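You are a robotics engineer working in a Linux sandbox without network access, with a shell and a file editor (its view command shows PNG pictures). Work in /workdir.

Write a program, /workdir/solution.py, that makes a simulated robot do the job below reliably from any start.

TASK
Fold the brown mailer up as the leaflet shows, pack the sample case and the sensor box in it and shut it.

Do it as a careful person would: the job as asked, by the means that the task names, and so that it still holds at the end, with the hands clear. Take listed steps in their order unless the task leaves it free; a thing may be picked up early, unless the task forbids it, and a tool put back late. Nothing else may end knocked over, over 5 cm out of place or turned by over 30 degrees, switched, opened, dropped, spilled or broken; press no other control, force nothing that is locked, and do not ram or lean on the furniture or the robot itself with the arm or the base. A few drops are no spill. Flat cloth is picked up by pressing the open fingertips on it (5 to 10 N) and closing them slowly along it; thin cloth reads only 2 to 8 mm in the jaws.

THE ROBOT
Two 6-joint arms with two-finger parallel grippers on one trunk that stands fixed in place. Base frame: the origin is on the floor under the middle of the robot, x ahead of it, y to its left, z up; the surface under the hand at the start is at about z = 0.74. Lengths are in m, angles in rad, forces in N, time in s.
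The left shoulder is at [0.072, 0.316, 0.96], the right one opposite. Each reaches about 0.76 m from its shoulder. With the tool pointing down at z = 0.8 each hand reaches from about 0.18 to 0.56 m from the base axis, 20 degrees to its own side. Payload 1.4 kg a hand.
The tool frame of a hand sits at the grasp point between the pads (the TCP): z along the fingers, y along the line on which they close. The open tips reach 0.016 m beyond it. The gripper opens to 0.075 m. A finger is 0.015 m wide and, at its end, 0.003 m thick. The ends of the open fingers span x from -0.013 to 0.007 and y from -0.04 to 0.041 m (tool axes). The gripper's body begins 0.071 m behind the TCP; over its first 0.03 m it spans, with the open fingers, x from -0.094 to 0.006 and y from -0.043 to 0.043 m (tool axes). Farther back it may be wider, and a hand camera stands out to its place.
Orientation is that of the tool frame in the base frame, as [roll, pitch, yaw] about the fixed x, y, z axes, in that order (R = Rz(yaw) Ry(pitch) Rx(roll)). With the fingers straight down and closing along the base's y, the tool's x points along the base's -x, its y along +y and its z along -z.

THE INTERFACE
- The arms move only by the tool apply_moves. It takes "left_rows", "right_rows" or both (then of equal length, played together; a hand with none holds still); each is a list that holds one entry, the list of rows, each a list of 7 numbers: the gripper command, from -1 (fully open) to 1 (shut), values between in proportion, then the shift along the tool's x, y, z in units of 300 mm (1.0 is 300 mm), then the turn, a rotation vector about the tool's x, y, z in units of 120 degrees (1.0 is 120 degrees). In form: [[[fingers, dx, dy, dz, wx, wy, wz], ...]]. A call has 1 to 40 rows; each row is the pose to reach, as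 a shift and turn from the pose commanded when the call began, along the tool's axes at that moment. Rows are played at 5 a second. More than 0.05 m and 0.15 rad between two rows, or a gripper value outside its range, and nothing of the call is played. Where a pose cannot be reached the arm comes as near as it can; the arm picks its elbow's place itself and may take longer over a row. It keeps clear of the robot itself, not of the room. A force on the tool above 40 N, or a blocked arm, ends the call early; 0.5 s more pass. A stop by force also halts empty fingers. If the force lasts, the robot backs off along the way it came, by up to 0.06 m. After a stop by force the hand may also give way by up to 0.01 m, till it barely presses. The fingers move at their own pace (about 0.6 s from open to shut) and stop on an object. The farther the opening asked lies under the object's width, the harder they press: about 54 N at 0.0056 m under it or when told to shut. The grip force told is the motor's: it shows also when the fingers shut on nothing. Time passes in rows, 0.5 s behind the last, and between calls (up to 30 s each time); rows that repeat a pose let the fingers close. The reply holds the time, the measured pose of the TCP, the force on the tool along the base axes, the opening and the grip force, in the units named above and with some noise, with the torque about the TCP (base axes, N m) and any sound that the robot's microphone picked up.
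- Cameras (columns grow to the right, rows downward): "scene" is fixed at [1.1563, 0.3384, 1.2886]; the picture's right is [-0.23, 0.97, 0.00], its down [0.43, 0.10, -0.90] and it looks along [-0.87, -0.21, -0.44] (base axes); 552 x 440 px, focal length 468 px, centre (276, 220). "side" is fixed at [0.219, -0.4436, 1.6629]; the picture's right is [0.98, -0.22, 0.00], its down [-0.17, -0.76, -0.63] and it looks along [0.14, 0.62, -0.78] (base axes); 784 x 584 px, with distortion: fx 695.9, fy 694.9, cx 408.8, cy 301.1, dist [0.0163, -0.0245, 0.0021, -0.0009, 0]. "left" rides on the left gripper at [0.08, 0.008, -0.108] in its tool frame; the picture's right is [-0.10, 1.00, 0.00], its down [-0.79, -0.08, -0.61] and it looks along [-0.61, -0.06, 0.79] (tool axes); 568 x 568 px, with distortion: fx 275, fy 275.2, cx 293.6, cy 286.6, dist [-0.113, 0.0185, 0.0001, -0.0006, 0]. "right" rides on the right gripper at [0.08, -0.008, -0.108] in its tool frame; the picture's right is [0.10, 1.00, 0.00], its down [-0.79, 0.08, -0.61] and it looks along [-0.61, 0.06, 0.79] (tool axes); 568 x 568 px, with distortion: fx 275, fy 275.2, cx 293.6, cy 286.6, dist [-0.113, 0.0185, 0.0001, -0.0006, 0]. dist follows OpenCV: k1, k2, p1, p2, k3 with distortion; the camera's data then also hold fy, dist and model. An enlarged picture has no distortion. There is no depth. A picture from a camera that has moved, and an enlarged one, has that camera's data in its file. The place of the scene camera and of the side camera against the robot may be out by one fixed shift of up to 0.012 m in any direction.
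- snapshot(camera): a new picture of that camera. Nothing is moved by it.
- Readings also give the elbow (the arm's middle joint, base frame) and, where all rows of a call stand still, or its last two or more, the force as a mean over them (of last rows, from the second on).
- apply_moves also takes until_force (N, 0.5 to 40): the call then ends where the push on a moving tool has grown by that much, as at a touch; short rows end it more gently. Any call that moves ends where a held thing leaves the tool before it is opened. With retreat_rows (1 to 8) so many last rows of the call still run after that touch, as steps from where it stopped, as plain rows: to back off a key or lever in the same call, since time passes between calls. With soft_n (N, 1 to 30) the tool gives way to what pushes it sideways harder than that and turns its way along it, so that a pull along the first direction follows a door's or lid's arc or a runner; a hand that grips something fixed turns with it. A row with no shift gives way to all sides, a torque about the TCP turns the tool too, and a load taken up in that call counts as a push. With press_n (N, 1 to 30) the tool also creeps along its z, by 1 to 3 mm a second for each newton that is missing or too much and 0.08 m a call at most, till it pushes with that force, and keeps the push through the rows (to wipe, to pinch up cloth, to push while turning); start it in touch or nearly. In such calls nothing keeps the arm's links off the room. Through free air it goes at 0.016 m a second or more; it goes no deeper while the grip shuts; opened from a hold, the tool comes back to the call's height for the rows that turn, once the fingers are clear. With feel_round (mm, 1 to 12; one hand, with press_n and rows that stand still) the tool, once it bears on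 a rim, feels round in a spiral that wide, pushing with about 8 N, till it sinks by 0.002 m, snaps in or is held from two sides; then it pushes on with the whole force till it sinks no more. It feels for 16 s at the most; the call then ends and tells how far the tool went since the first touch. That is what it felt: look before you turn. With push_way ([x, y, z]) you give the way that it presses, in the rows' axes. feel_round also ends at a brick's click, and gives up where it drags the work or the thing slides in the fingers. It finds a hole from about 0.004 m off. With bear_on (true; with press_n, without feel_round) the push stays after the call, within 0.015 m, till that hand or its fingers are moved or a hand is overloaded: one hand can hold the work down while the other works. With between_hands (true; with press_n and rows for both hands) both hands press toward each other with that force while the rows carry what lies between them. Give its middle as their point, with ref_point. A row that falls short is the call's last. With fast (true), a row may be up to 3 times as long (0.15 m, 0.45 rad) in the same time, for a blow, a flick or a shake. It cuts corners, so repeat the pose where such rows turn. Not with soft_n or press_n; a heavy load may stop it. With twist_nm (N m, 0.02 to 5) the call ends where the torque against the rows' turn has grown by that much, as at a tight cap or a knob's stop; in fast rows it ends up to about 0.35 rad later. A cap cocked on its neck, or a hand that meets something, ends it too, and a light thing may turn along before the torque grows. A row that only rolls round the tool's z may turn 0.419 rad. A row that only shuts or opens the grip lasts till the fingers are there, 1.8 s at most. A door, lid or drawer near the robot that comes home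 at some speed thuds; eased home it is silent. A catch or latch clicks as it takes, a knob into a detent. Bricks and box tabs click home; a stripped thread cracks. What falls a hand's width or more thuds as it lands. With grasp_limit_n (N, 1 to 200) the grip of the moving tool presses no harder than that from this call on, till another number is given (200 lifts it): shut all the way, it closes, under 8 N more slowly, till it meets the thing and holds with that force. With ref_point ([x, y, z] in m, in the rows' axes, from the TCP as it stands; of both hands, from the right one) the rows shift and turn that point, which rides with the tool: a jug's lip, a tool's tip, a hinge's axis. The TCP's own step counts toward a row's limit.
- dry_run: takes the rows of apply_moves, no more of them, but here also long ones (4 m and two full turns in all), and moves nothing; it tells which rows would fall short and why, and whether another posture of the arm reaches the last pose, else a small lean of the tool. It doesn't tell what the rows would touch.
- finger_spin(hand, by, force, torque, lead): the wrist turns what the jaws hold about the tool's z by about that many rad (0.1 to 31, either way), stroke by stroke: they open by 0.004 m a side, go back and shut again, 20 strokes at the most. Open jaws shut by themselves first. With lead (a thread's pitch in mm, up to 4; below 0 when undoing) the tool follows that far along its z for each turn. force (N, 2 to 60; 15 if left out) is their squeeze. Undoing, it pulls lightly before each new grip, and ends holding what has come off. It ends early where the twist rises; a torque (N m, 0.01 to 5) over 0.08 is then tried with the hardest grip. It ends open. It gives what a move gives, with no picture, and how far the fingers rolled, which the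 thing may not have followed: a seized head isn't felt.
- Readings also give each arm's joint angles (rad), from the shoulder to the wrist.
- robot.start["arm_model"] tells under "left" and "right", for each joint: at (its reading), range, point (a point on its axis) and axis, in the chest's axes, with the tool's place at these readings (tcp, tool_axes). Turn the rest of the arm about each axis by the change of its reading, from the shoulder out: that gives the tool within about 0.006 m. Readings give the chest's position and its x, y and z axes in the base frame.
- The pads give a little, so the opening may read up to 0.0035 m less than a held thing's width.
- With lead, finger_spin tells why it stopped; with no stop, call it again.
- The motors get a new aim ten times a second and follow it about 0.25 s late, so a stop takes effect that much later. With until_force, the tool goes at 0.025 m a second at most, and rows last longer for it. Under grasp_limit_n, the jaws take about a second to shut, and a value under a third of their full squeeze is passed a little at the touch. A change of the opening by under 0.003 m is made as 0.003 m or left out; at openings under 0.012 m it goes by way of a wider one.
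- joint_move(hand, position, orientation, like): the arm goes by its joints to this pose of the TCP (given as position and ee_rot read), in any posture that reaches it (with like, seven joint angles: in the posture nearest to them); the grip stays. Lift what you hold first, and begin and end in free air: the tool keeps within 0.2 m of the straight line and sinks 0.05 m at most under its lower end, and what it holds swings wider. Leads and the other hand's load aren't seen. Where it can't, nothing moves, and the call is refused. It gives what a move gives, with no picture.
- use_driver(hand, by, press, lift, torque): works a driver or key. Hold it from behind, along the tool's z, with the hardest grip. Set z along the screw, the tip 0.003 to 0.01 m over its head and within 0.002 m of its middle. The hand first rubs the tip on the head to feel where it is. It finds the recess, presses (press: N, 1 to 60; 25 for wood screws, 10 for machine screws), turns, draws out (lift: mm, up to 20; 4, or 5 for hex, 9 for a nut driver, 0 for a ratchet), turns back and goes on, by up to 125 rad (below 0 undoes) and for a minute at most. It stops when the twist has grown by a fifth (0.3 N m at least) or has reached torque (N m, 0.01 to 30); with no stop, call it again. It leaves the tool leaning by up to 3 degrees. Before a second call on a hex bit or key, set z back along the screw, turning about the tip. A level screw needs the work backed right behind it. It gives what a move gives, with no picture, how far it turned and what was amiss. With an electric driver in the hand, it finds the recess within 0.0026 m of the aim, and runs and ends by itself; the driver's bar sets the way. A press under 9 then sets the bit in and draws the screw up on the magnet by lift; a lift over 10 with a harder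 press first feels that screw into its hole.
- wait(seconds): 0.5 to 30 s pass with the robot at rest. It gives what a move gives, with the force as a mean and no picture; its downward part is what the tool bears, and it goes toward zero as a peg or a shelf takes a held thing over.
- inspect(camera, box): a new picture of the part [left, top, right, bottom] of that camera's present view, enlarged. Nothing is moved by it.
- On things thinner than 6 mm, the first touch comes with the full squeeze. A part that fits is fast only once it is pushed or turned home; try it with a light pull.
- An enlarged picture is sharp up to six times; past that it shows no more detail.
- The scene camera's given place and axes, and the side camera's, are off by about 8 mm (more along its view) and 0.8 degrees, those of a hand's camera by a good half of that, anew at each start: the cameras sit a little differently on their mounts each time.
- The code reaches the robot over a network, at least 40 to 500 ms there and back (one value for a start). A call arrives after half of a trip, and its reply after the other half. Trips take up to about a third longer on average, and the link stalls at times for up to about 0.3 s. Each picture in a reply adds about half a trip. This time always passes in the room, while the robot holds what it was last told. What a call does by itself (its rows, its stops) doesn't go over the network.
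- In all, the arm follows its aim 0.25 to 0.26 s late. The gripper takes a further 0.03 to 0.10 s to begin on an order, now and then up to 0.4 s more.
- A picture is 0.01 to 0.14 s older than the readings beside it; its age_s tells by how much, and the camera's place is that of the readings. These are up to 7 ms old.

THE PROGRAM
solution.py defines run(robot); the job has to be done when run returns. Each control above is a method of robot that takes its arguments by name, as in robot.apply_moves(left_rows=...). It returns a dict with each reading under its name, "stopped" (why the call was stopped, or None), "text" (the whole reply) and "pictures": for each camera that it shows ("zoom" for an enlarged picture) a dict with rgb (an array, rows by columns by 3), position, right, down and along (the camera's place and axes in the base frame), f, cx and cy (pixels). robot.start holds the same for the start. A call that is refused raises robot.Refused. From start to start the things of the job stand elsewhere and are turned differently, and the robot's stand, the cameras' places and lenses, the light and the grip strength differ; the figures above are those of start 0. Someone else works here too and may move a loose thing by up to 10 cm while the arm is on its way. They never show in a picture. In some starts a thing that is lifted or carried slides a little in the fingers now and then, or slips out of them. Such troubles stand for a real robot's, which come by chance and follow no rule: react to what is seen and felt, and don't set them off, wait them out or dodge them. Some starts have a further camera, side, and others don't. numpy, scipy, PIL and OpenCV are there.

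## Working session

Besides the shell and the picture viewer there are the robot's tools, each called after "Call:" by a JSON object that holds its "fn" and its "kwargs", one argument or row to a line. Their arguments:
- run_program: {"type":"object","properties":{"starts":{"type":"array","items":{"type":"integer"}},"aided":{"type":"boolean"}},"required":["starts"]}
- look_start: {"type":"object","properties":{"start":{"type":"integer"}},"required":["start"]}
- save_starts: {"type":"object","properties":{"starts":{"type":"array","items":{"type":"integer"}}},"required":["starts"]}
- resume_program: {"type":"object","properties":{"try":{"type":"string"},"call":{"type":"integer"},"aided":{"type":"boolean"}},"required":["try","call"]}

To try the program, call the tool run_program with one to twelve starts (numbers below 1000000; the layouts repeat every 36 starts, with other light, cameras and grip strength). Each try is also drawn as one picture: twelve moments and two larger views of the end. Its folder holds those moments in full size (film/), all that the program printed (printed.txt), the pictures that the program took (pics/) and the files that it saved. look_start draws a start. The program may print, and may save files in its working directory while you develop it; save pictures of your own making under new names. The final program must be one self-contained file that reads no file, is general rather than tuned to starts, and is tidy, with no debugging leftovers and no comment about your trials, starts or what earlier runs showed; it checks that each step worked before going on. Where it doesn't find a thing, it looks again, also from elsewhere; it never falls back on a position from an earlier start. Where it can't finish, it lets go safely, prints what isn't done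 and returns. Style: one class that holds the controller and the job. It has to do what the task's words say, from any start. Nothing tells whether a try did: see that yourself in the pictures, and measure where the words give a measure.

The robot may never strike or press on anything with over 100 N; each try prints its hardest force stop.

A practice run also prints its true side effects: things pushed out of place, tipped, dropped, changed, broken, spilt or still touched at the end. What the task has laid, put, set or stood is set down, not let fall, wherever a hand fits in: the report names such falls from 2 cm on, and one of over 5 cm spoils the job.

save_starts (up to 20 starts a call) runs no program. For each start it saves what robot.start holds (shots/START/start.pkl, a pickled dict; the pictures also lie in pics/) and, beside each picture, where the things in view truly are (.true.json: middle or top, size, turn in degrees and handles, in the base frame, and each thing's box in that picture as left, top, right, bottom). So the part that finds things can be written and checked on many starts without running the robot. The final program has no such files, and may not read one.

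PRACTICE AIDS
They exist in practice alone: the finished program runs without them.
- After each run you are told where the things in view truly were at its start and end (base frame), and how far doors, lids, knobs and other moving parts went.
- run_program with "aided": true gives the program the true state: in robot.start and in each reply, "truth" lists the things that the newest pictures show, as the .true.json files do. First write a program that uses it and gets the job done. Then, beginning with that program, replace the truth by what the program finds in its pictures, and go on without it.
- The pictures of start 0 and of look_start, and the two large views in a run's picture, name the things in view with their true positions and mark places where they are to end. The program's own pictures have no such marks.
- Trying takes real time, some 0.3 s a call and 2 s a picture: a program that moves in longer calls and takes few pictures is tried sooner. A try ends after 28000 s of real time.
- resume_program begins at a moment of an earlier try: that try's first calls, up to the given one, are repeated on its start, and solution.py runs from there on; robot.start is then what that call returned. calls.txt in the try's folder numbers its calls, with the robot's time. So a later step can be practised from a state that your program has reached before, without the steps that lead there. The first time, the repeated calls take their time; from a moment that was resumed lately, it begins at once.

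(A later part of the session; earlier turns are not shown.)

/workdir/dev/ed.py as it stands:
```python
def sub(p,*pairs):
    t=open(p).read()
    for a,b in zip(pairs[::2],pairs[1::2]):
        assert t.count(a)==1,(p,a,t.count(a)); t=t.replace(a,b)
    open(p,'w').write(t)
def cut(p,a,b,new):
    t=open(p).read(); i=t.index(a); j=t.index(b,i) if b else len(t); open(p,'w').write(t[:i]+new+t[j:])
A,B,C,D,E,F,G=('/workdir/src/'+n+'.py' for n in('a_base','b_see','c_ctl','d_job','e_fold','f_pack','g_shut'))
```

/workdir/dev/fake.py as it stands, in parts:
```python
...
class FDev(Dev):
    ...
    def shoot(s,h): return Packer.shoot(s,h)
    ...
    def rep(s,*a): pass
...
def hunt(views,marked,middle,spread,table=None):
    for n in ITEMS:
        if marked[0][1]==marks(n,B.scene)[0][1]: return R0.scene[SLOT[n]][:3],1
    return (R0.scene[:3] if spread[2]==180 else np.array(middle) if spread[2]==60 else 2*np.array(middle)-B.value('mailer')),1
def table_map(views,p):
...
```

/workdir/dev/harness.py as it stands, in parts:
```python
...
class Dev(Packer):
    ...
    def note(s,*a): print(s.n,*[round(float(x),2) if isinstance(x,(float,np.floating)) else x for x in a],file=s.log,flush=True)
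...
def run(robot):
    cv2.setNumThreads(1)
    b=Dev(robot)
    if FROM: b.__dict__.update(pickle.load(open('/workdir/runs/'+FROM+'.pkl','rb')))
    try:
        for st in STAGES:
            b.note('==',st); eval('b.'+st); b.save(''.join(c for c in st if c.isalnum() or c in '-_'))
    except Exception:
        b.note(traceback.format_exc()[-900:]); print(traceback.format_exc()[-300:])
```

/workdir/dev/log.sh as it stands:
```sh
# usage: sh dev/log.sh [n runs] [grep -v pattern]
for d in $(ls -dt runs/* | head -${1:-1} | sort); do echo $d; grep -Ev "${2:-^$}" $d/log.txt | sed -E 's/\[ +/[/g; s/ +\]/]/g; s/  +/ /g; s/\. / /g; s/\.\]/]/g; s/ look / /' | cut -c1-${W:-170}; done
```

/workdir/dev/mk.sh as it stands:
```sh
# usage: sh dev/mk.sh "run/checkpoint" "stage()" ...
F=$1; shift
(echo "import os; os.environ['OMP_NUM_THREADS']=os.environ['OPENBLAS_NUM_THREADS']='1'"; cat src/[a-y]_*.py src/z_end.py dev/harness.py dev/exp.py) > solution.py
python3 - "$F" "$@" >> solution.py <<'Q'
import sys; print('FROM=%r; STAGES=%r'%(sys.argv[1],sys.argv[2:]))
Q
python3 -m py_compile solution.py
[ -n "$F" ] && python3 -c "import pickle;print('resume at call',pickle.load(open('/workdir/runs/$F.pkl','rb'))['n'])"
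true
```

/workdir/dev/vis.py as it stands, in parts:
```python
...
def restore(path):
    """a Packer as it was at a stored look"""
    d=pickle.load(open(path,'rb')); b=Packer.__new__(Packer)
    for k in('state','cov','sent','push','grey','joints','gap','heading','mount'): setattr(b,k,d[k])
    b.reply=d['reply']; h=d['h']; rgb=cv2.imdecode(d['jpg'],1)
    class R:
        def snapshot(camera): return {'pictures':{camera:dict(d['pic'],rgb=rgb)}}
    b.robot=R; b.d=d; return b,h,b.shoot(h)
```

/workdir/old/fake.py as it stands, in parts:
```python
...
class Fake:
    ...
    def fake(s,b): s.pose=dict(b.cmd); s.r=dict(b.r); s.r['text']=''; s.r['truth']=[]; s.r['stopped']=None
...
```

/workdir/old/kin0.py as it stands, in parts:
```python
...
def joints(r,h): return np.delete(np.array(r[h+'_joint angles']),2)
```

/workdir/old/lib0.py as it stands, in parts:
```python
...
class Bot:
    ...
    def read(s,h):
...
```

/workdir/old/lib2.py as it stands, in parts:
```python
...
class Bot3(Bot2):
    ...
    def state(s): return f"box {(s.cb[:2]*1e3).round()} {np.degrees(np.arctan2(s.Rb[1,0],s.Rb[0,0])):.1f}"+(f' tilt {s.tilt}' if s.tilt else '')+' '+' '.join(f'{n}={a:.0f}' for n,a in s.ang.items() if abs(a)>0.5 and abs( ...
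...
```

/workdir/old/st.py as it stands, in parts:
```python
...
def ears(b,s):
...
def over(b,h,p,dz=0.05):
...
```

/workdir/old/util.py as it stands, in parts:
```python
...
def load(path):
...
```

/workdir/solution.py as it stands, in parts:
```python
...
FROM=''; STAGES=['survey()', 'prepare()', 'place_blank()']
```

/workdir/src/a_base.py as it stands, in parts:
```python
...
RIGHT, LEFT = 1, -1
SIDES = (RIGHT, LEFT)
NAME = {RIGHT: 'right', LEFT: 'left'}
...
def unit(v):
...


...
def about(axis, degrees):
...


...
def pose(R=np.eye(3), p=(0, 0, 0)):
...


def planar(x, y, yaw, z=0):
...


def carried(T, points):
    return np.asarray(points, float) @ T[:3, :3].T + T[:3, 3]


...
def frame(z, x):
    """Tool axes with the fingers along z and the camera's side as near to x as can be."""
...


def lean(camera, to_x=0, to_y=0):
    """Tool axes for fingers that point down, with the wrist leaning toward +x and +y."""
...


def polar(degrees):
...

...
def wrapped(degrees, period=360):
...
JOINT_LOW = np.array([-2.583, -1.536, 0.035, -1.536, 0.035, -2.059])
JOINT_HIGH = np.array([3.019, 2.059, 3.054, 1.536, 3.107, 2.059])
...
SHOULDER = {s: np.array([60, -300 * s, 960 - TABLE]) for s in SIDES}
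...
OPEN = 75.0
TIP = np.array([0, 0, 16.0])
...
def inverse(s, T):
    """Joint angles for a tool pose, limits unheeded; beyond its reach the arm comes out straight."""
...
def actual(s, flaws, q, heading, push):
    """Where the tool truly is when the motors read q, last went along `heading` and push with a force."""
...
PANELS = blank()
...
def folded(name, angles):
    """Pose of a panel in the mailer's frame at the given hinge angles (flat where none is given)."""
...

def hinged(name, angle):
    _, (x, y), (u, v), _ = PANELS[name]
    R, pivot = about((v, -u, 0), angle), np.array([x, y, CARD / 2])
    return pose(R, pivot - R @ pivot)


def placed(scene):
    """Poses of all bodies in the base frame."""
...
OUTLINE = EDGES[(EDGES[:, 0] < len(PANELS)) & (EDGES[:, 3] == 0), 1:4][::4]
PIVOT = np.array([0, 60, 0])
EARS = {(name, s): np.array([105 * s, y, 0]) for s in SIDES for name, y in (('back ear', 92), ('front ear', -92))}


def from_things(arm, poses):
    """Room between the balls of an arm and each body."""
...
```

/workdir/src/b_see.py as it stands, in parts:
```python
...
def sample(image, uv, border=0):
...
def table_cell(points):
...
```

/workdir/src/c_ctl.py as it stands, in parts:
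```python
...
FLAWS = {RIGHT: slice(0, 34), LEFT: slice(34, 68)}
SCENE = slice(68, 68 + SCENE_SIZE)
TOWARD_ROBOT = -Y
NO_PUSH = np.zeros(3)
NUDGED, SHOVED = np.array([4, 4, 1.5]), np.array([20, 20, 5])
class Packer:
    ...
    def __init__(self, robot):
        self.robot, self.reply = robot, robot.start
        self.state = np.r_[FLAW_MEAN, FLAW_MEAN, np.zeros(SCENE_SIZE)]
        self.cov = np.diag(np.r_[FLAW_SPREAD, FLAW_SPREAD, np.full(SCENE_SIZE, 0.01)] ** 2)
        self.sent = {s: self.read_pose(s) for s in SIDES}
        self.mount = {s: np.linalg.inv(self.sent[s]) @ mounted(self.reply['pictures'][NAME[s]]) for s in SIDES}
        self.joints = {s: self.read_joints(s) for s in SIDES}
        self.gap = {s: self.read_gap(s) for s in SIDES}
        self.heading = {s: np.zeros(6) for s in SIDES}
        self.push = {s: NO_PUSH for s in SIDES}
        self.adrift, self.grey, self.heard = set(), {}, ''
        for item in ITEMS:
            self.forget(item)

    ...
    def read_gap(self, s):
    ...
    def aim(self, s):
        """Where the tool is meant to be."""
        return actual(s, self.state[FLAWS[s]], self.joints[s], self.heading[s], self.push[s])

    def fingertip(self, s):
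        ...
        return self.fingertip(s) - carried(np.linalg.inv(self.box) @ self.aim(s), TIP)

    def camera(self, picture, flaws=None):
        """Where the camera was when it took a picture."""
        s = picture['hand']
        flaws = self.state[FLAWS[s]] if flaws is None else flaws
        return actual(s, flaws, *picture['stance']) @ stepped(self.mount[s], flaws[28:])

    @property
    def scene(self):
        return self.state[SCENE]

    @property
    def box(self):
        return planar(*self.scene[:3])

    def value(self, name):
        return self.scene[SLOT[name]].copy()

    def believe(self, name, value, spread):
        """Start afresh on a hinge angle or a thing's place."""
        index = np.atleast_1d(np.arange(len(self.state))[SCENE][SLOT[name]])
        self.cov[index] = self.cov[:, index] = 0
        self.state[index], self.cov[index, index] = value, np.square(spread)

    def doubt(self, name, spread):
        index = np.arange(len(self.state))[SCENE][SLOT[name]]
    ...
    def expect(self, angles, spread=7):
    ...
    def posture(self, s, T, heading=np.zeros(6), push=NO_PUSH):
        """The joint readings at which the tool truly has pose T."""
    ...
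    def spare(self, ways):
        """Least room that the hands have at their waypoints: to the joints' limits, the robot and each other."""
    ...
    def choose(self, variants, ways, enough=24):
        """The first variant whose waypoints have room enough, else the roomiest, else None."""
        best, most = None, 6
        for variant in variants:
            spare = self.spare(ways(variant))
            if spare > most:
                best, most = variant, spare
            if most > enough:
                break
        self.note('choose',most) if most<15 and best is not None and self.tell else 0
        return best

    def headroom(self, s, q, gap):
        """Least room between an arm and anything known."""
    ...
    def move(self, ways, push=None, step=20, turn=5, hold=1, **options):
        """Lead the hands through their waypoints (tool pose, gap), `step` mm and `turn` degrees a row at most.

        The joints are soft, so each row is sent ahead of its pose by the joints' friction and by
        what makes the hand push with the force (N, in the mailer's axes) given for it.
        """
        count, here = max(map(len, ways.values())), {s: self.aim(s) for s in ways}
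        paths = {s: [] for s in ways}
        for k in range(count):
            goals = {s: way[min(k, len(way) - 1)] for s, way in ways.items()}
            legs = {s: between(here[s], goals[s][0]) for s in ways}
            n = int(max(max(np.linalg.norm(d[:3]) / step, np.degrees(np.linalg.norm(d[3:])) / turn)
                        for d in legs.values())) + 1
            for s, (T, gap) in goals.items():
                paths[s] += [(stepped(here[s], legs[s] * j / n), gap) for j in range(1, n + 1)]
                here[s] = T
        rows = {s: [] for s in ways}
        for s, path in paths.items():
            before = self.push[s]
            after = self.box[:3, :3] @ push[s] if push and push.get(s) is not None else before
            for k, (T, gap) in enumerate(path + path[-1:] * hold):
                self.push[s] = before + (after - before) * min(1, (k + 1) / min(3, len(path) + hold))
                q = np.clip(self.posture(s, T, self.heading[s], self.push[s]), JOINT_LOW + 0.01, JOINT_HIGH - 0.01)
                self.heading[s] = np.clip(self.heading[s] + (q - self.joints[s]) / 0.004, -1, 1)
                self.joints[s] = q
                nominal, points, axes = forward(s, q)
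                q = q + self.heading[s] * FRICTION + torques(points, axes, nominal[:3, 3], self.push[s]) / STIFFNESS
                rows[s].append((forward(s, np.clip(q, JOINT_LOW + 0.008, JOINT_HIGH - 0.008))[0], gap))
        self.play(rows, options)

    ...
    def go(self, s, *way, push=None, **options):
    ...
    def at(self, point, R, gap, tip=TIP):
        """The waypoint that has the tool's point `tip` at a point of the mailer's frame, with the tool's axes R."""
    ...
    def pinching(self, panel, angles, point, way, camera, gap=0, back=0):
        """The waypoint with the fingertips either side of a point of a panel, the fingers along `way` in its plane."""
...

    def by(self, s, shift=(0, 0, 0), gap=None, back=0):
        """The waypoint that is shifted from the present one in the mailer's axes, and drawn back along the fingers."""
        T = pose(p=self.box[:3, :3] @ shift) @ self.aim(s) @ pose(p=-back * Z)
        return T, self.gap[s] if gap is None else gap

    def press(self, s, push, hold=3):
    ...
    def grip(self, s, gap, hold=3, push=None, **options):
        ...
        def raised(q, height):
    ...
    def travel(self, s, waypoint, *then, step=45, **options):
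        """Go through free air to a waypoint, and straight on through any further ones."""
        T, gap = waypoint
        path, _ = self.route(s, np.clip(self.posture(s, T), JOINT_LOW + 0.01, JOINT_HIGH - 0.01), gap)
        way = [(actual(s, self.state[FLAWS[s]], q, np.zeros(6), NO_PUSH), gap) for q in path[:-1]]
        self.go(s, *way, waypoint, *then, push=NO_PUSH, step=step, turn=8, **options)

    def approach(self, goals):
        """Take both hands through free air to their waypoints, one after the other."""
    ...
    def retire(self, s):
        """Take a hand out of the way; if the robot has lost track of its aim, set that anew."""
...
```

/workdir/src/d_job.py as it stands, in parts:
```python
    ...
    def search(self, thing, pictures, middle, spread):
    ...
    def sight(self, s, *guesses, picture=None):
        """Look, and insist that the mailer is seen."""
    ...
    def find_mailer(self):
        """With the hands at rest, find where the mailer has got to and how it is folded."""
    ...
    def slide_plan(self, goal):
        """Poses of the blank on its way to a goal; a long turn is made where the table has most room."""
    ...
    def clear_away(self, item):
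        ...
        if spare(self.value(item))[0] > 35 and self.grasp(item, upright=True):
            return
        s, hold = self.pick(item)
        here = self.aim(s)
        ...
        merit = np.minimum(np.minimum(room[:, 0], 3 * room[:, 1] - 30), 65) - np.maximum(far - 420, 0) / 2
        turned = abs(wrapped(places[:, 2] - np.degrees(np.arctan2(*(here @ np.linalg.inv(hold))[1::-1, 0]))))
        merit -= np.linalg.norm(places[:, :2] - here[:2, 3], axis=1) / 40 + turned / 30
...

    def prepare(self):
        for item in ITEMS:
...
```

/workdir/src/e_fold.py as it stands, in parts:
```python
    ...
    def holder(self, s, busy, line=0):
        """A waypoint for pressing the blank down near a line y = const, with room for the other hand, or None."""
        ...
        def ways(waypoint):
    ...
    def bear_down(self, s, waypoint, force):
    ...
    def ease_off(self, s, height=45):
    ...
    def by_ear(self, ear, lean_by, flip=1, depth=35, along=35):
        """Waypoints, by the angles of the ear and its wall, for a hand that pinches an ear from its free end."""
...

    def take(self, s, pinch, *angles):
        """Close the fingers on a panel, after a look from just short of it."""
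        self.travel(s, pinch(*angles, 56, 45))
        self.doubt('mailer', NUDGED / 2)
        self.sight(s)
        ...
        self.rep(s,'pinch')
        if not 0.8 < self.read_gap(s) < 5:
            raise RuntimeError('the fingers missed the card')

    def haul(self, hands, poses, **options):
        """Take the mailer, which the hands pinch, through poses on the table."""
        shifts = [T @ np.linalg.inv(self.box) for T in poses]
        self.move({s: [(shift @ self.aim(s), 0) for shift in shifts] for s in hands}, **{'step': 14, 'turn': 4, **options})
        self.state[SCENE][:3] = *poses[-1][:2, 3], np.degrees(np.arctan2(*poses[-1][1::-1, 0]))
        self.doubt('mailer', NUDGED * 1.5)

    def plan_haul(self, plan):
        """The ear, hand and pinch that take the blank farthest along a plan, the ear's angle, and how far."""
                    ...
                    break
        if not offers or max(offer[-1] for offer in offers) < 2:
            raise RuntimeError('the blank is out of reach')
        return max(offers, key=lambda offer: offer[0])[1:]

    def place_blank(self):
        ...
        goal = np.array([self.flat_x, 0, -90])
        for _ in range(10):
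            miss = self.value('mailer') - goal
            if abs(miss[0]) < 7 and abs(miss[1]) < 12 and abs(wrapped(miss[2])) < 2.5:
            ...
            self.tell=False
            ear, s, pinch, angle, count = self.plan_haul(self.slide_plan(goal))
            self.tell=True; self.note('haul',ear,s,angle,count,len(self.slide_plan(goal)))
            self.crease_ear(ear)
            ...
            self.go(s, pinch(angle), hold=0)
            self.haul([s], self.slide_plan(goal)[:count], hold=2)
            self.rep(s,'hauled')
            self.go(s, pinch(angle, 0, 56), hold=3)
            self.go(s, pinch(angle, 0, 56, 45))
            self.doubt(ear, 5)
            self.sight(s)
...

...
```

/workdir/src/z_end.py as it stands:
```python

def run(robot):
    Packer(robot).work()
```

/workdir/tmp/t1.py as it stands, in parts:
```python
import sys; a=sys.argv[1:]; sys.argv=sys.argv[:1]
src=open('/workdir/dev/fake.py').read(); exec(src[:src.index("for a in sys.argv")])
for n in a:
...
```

```bash
cd /workdir; python3 - <<'E'
exec(open('dev/ed.py').read())
sub(A,"PIVOT = np.array([0, 60, 0])","""PIVOT = np.array([0, 60, 0])
RIM = np.array([(s * x, y, s * u, v) for s in SIDES for x, y, u, v in (
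    (40, -130, 0, -1), (85, -130, 0, -1), (220, -61, 0, -1), (245, -35, 1, 0), (245, 35, 1, 0), (220, 61, 0, 1),
    (152.5, 210, 1, 0), (92.3, 285, 1, 0), (55, 319.5, 0, 1))])""")
sub(E,'''        if not offers or max(offer[-1] for offer in offers) < 2:
            raise RuntimeError('the blank is out of reach')
        return max(offers, key=lambda offer: offer[0])[1:]
''','''        offers = [offer for offer in offers if offer[-1] >= min(len(plan), 5)]
        return max(offers, key=lambda offer: offer[0])[1:] if offers else None

    def shoves(self, goal):
        """Pushes on the blank's rim, as the fingertip's track and the blank's poses, the most helpful first."""
        offers, items = [], placed(self.scene)
        for x, y, u, v in RIM:
            point, way = np.array([x, y, 0]), -np.array([u, v, 0])
            turn = np.cross(point - PIVOT, way)[2] / 150 ** 2
            step = pose(p=PIVOT) @ planar(*way[:2], np.degrees(turn)) @ pose(p=-PIVOT)
            step = np.linalg.matrix_power(step, int(20 / (1 + (150 * turn) ** 2)))
            poses = [self.box]
            while len(poses) < 7:
                poses.append(poses[-1] @ step)
                outline = carried(poses[-1], OUTLINE)
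                if outline[:, 0].max() > self.depth - 5 or min(
                        from_things(np.c_[outline, np.zeros(len(outline))], items)[len(PANELS):]) < 12:
                    break
                track = np.array([carried(self.box, point - 20 * way), *[carried(T, point - 5 * way) for T in poses]])
                if sample(self.table, table_cell(track)).min() > 15 and len(poses) > 2:
                    offers.append((np.square(outline - carried(goal, OUTLINE)).mean(), track, poses[-1]))
        return [offer[1:] for offer in sorted(offers, key=lambda offer: offer[0])]

    def shove(self, goal):
        """Push the blank some way toward a pose with the shut fingertips, which trail on the table."""
        for track, after in self.shoves(goal):
            def trailing(s, tilt, roll):
                R = lean(about(Z, roll) @ unit(SHOULDER[s] - track[0]), *tilt * unit(track[-1] - track[0])[:2])
                return s, [(pose(R, point + 7 * np.hypot(*R[:2, 2]) * Z - R @ TIP), 0) for point in track]

            variants = itertools.starmap(trailing, itertools.product(SIDES, (12, 24), (0, 60, -60)))
            s, way = self.choose(variants, lambda variant: dict([variant])) or (None, None)
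            if way and self.headroom(s, self.posture(s, pose(p=30 * Z) @ way[0][0]), 0) > 15:
                break
        else:
            raise RuntimeError('the blank is out of reach')
        self.retire(-s)
        self.bear_down(s, way[0], 2.5)
        self.rep(s,'down')
        self.go(s, *way[1:], step=7)
        self.rep(s,'shoved')
        self.ease_off(s)
        self.retire(s)
        place, _ = self.search('blank', [self.shoot(t) for t in SIDES], (self.value('mailer') + 3 * flat(after, self.value('mailer'))) / 4, (70, 70, 25))
        self.believe('mailer', place, (10, 10, 3))
        self.find_mailer()
''',
'''            ear, s, pinch, angle, count = self.plan_haul(self.slide_plan(goal))
            self.tell=True; self.note''','''            plan = self.slide_plan(goal)
            for t in SIDES:
                self.ease_off(t)
            offer = self.plan_haul(plan)
            if offer is None:
                self.note('shove',self.value('mailer'))
                self.shove(plan[:7][-1])
                continue
            ear, s, pinch, angle, count = offer
            self.tell=True; self.note''',
'''        self.state[SCENE][:3] = *poses[-1][:2, 3], np.degrees(np.arctan2(*poses[-1][1::-1, 0]))
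''','''        self.state[SCENE][:3] = flat(poses[-1])
''',
"(self.value('mailer') + 3 * flat(after, self.value('mailer'))) / 4","flat(after)",
"for _ in range(10):\n            miss","for _ in range(16):\n            miss")
sub(A,'''def carried(''','''def flat(T):
    """The x, y and yaw of a pose."""
    return np.r_[T[:2, 3], np.degrees(np.arctan2(T[1, 0], T[0, 0]))]


def carried(''')
sub(D,"np.degrees(np.arctan2(*(here @ np.linalg.inv(hold))[1::-1, 0]))","flat(here @ np.linalg.inv(hold))[2]")
sub('dev/fake.py',"if spread[2]==60","if spread[2] in(60,25)")
E
sh dev/mk.sh "" "survey()" "prepare()" "place_blank()"; (N=700 python3 dev/fake.py 25 27 34 | grep -v "park\|[0-9] depth [0-9.]*$" | grep .)
```

```text
-- 25 depth 777 clock 171 calls 98
59 shove [393.  61. -12.]
71 haul ('front ear', 1) 1 85 13 13
-- 27 depth 850 clock 249 calls 136
70 haul ('back ear', -1) 1 105 17 28
97 shove [ 458.2   57.3 -162.7]
103 TIGHT ['right'] {'limit': 9}
109 haul ('back ear', 1) 1 65 10 10
-- 34 depth 747 clock 181 calls 99
60 shove [ 372.  141. -177.]
72 haul ('back ear', 1) 1 85 13 13
```

```bash
cd /workdir; sh dev/mk.sh "" "survey()" "prepare()" "place_blank()" "crease_ears()"
```

```text
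(no output)
```

Call:
{"fn": "run_program", "kwargs": {
  "starts": [34],
  "aided": true
}}

```text
start 34: the program ran to its end; ended at 311 s after 128 calls; force stops 0; side effects: none; picture: runs/068_start34/film.png
truly, at the start (base frame, m): brown mailer middle [0.372, 0.141, 0.741], turned -177.0 degrees; sample case middle [0.402, 0.397, 0.749], turned -155.0 degrees; brown mailer inside top [0.372, 0.137, 0.743], turned -177.0 degrees; sensor box middle [0.594, -0.283, 0.75], turned 33.0 degrees; brown mailer front wall middle [0.366, 0.24, 0.741], turned to 0.0 degrees (shut 90.0, open 0.0); brown mailer right front ear middle [0.231, 0.231, 0.741], turned to -0.0 degrees (shut 90.0, open 0.0); brown mailer right outer wall middle [0.231, 0.133, 0.741], turned to -0.0 degrees (shut 90.0, open 0.0); brown mailer right wall top middle [0.195, 0.131, 0.741], turned to -0.0 degrees (shut 90.0, open 0.0); brown mailer left front ear middle [0.501, 0.246, 0.741], turned to -0.0 degrees (shut 90.0, open 0.0); brown mailer back wall middle [0.377, 0.042, 0.741], turned to -0.0 degrees (shut 90.0, open 0.0); brown mailer left outer wall middle [0.513, 0.149, 0.741], turned to 0.0 degrees (shut 90.0, open 0.0); brown mailer right inner wall middle [0.16, 0.129, 0.741], turned to -0.0 degrees (shut 90.0, open 0.0); brown mailer right back ear middle [0.243, 0.036, 0.741], turned to 0.0 degrees (shut 90.0, open 0.0); brown mailer left wall top middle [0.548, 0.151, 0.741], turned to 0.0 degrees (shut 90.0, open 0.0); brown mailer left back ear middle [0.512, 0.051, 0.741], turned to 0.0 degrees (shut 90.0, open 0.0); brown mailer left inner wall middle [0.584, 0.153, 0.741], turned to 0.0 degrees (shut 90.0, open 0.0)
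truly, at the end (base frame, m): brown mailer middle [0.378, 0.002, 0.741], turned -90.0 degrees; sample case middle [0.402, 0.397, 0.749], turned -155.0 degrees; brown mailer inside top [0.382, 0.002, 0.743], turned -90.0 degrees; sensor box middle [0.455, -0.374, 0.75], turned 31.0 degrees; brown mailer left front ear middle [0.28, 0.118, 0.769], turned to 67.6 degrees (shut 90.0, open 0.0); brown mailer right outer wall middle [0.378, -0.139, 0.742], turned to 0.0 degrees (shut 90.0, open 0.0); brown mailer right back ear middle [0.476, -0.115, 0.769], turned to 66.2 degrees (shut 90.0, open 0.0); brown mailer right front ear middle [0.28, -0.115, 0.769], turned to 67.8 degrees (shut 90.0, open 0.0); brown mailer back wall middle [0.477, 0.002, 0.742], turned to 0.0 degrees (shut 90.0, open 0.0); brown mailer front wall middle [0.279, 0.002, 0.742], turned to 0.0 degrees (shut 90.0, open 0.0); brown mailer right wall top middle [0.378, -0.175, 0.742], turned to 0.0 degrees (shut 90.0, open 0.0); brown mailer left outer wall middle [0.378, 0.143, 0.742], turned to 0.4 degrees (shut 90.0, open 0.0); brown mailer left wall top middle [0.378, 0.179, 0.742], turned to 0.0 degrees (shut 90.0, open 0.0); brown mailer left inner wall middle [0.378, 0.214, 0.742], turned to 0.0 degrees (shut 90.0, open 0.0); brown mailer right inner wall middle [0.378, -0.21, 0.742], turned to 0.0 degrees (shut 90.0, open 0.0); brown mailer left back ear middle [0.476, 0.119, 0.769], turned to 65.7 degrees (shut 90.0, open 0.0)
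truly, parts that move: brown mailer front wall turns from 90 (shut) to 0 (open) degrees: 0 at the start, 0 to 0.2 on the way, 0 at the end; brown mailer right front ear turns from 90 (shut) to 0 (open) degrees: -0 at the start, -0 to 133.6 on the way, 67.8 at the end; brown mailer right outer wall turns from 90 (shut) to 0 (open) degrees: -0 at the start, -0 to -0 on the way, 0 at the end; brown mailer right wall top turns from 90 (shut) to 0 (open) degrees: -0 at the start, -0 to -0 on the way, 0 at the end; brown mailer left front ear turns from 90 (shut) to 0 (open) degrees: -0 at the start, -0 to 133.5 on the way, 67.6 at the end; brown mailer back wall turns from 90 (shut) to 0 (open) degrees: -0 at the start, -0.2 to 0.1 on the way, 0 at the end; brown mailer left outer wall turns from 90 (shut) to 0 (open) degrees: 0 at the start, 0 to 0.4 on the way, 0.4 at the end; brown mailer right inner wall turns from 90 (shut) to 0 (open) degrees: -0 at the start, -0 to -0 on the way, 0 at the end
```

```bash
cd /workdir; sh dev/log.sh 1 | sed -n '/place_blank/,$p'
```

```text
46 == place_blank()
46 shove [378.4 138.6 -177.4]
50 down l err [5.8 -3 1] gap 0.0 true box[372 141 -177]
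51 shoved l err [3.8 -10.9 1.4] gap 0.0 true box[371 49 -162]
57 r 0.97 d[-1.8 -5.9 -0.1] box[375.8 43.3 -161.5] e[3.8 -1.7 -0.5] sampl[402.9 390 -156.5](0.7)e[0.9 -7 -1.5]
58 l 0.96 d[4.8 -0.1 0.7] box[376.5 43.7 -161.7] e[4.5 -1.3 -0.7] sampl[406.4 390.6 -155.9](0.8)e[4.4 -6.4 -0.9]
58 haul ('back ear', 1) 1 85 12 12
61 l 0.91 d[-1 -0.1 -0.4] box[376.1 43.6 -161.6] e[4.1 -1.4 -0.6]
66 r 0.89 d[0.2 0.7 -0.2] box[375.7 44.2 -161.5] e[3.7 -0.8 -0.5]
68 edge r err [9.4 2.6 1.1] gap 75.0 true box[372 45 -161]
69 pried r err [2.3 3.8 -3.3] gap 75.0 true box[374 46 -161] rbe:28
71 swept r err [7 -1.3 -3.4] gap 75.0 true box[374 46 -161] rbe:131
73 r 0.77 d[2 -0.7 -0.2] box[376.8 44.3 -161.4] e[2.8 -1.7 -0.4] rbe=65(0.3)
78 r 0.80 d[1.6 -1.6 0] box[378 43.7 -161] e[4 -1.3 -0]
80 pinch r err [-1.6 -1.7 -2.4] gap 2.0 true box[374 46 -161] rbe:74
82 hauled r err [-1.8 0.7 -0.1] gap 2.0 true box[378 2 -90] rbe:84
85 r 0.87 d[-1 -1.6 -0.1] box[381.7 -0.9 -90.1] e[3.7 -2.9 -0.1]
85 CHECKPOINT place_blank t 220.5 real 251 cpu 47
85 == crease_ears()
88 l 0.74 d[0.4 -0.2 -0.4] box[381.8 -0.5 -90.2] e[3.8 -2.5 -0.2]
93 r 0.91 d[2 1.1 -0] box[381.1 1.3 -90.3] e[3.1 -0.7 -0.3]
95 edge r err [2.8 -2.4 2.1] gap 75.0 true box[378 2 -90]
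96 pried r err [1.2 -2.8 1] gap 75.0 true box[378 2 -90] rfe:34
98 swept r err [2.9 -1.2 -1] gap 74.8 true box[378 2 -90] rfe:134
100 r 0.85 d[-0.5 0.3 -0.1] box[381 0.7 -90.2] e[3 -1.3 -0.2] rfe=69(0.7)
105 r 0.84 d[0.1 0.1 -0] box[380.9 0.7 -90.2] e[2.9 -1.3 -0.2]
110 l 0.90 d[-1.6 -2.3 0.7] box[383.1 -0.7 -90.2] e[5.1 -2.7 -0.2]
112 edge l err [1.1 -1.7 1.5] gap 75.0 true box[378 2 -90]
113 pried l err [-1.8 -1.1 -3.2] gap 75.0 true box[378 2 -90] lbe:31
115 swept l err [-4.5 -1.3 0.3] gap 75.0 true box[378 2 -90] lbe:129
117 l 0.83 d[-1.4 -0.3 -0.1] box[382.9 -1.8 -90.4] e[4.9 -3.8 -0.4] lbe=66(0.9)
119 l 0.91 d[0.2 2.6 0] box[380.8 -1.4 -90.2] e[2.8 -3.4 -0.2]
121 edge l err [-7.2 -4.5 0.6] gap 75.0 true box[378 2 -90]
122 pried l err [-2.8 -5.3 -1.5] gap 75.0 true box[378 2 -90] lfe:34
124 swept l err [-3.9 -1.6 -2.2] gap 75.0 true box[378 2 -90] lfe:134
126 l 0.87 d[-0 0.4 0] box[380.4 -1.4 -90.2] e[2.4 -3.4 -0.2] lfe=67(0.9)
128 CHECKPOINT crease_ears t 310.9 real 390 cpu 51
```

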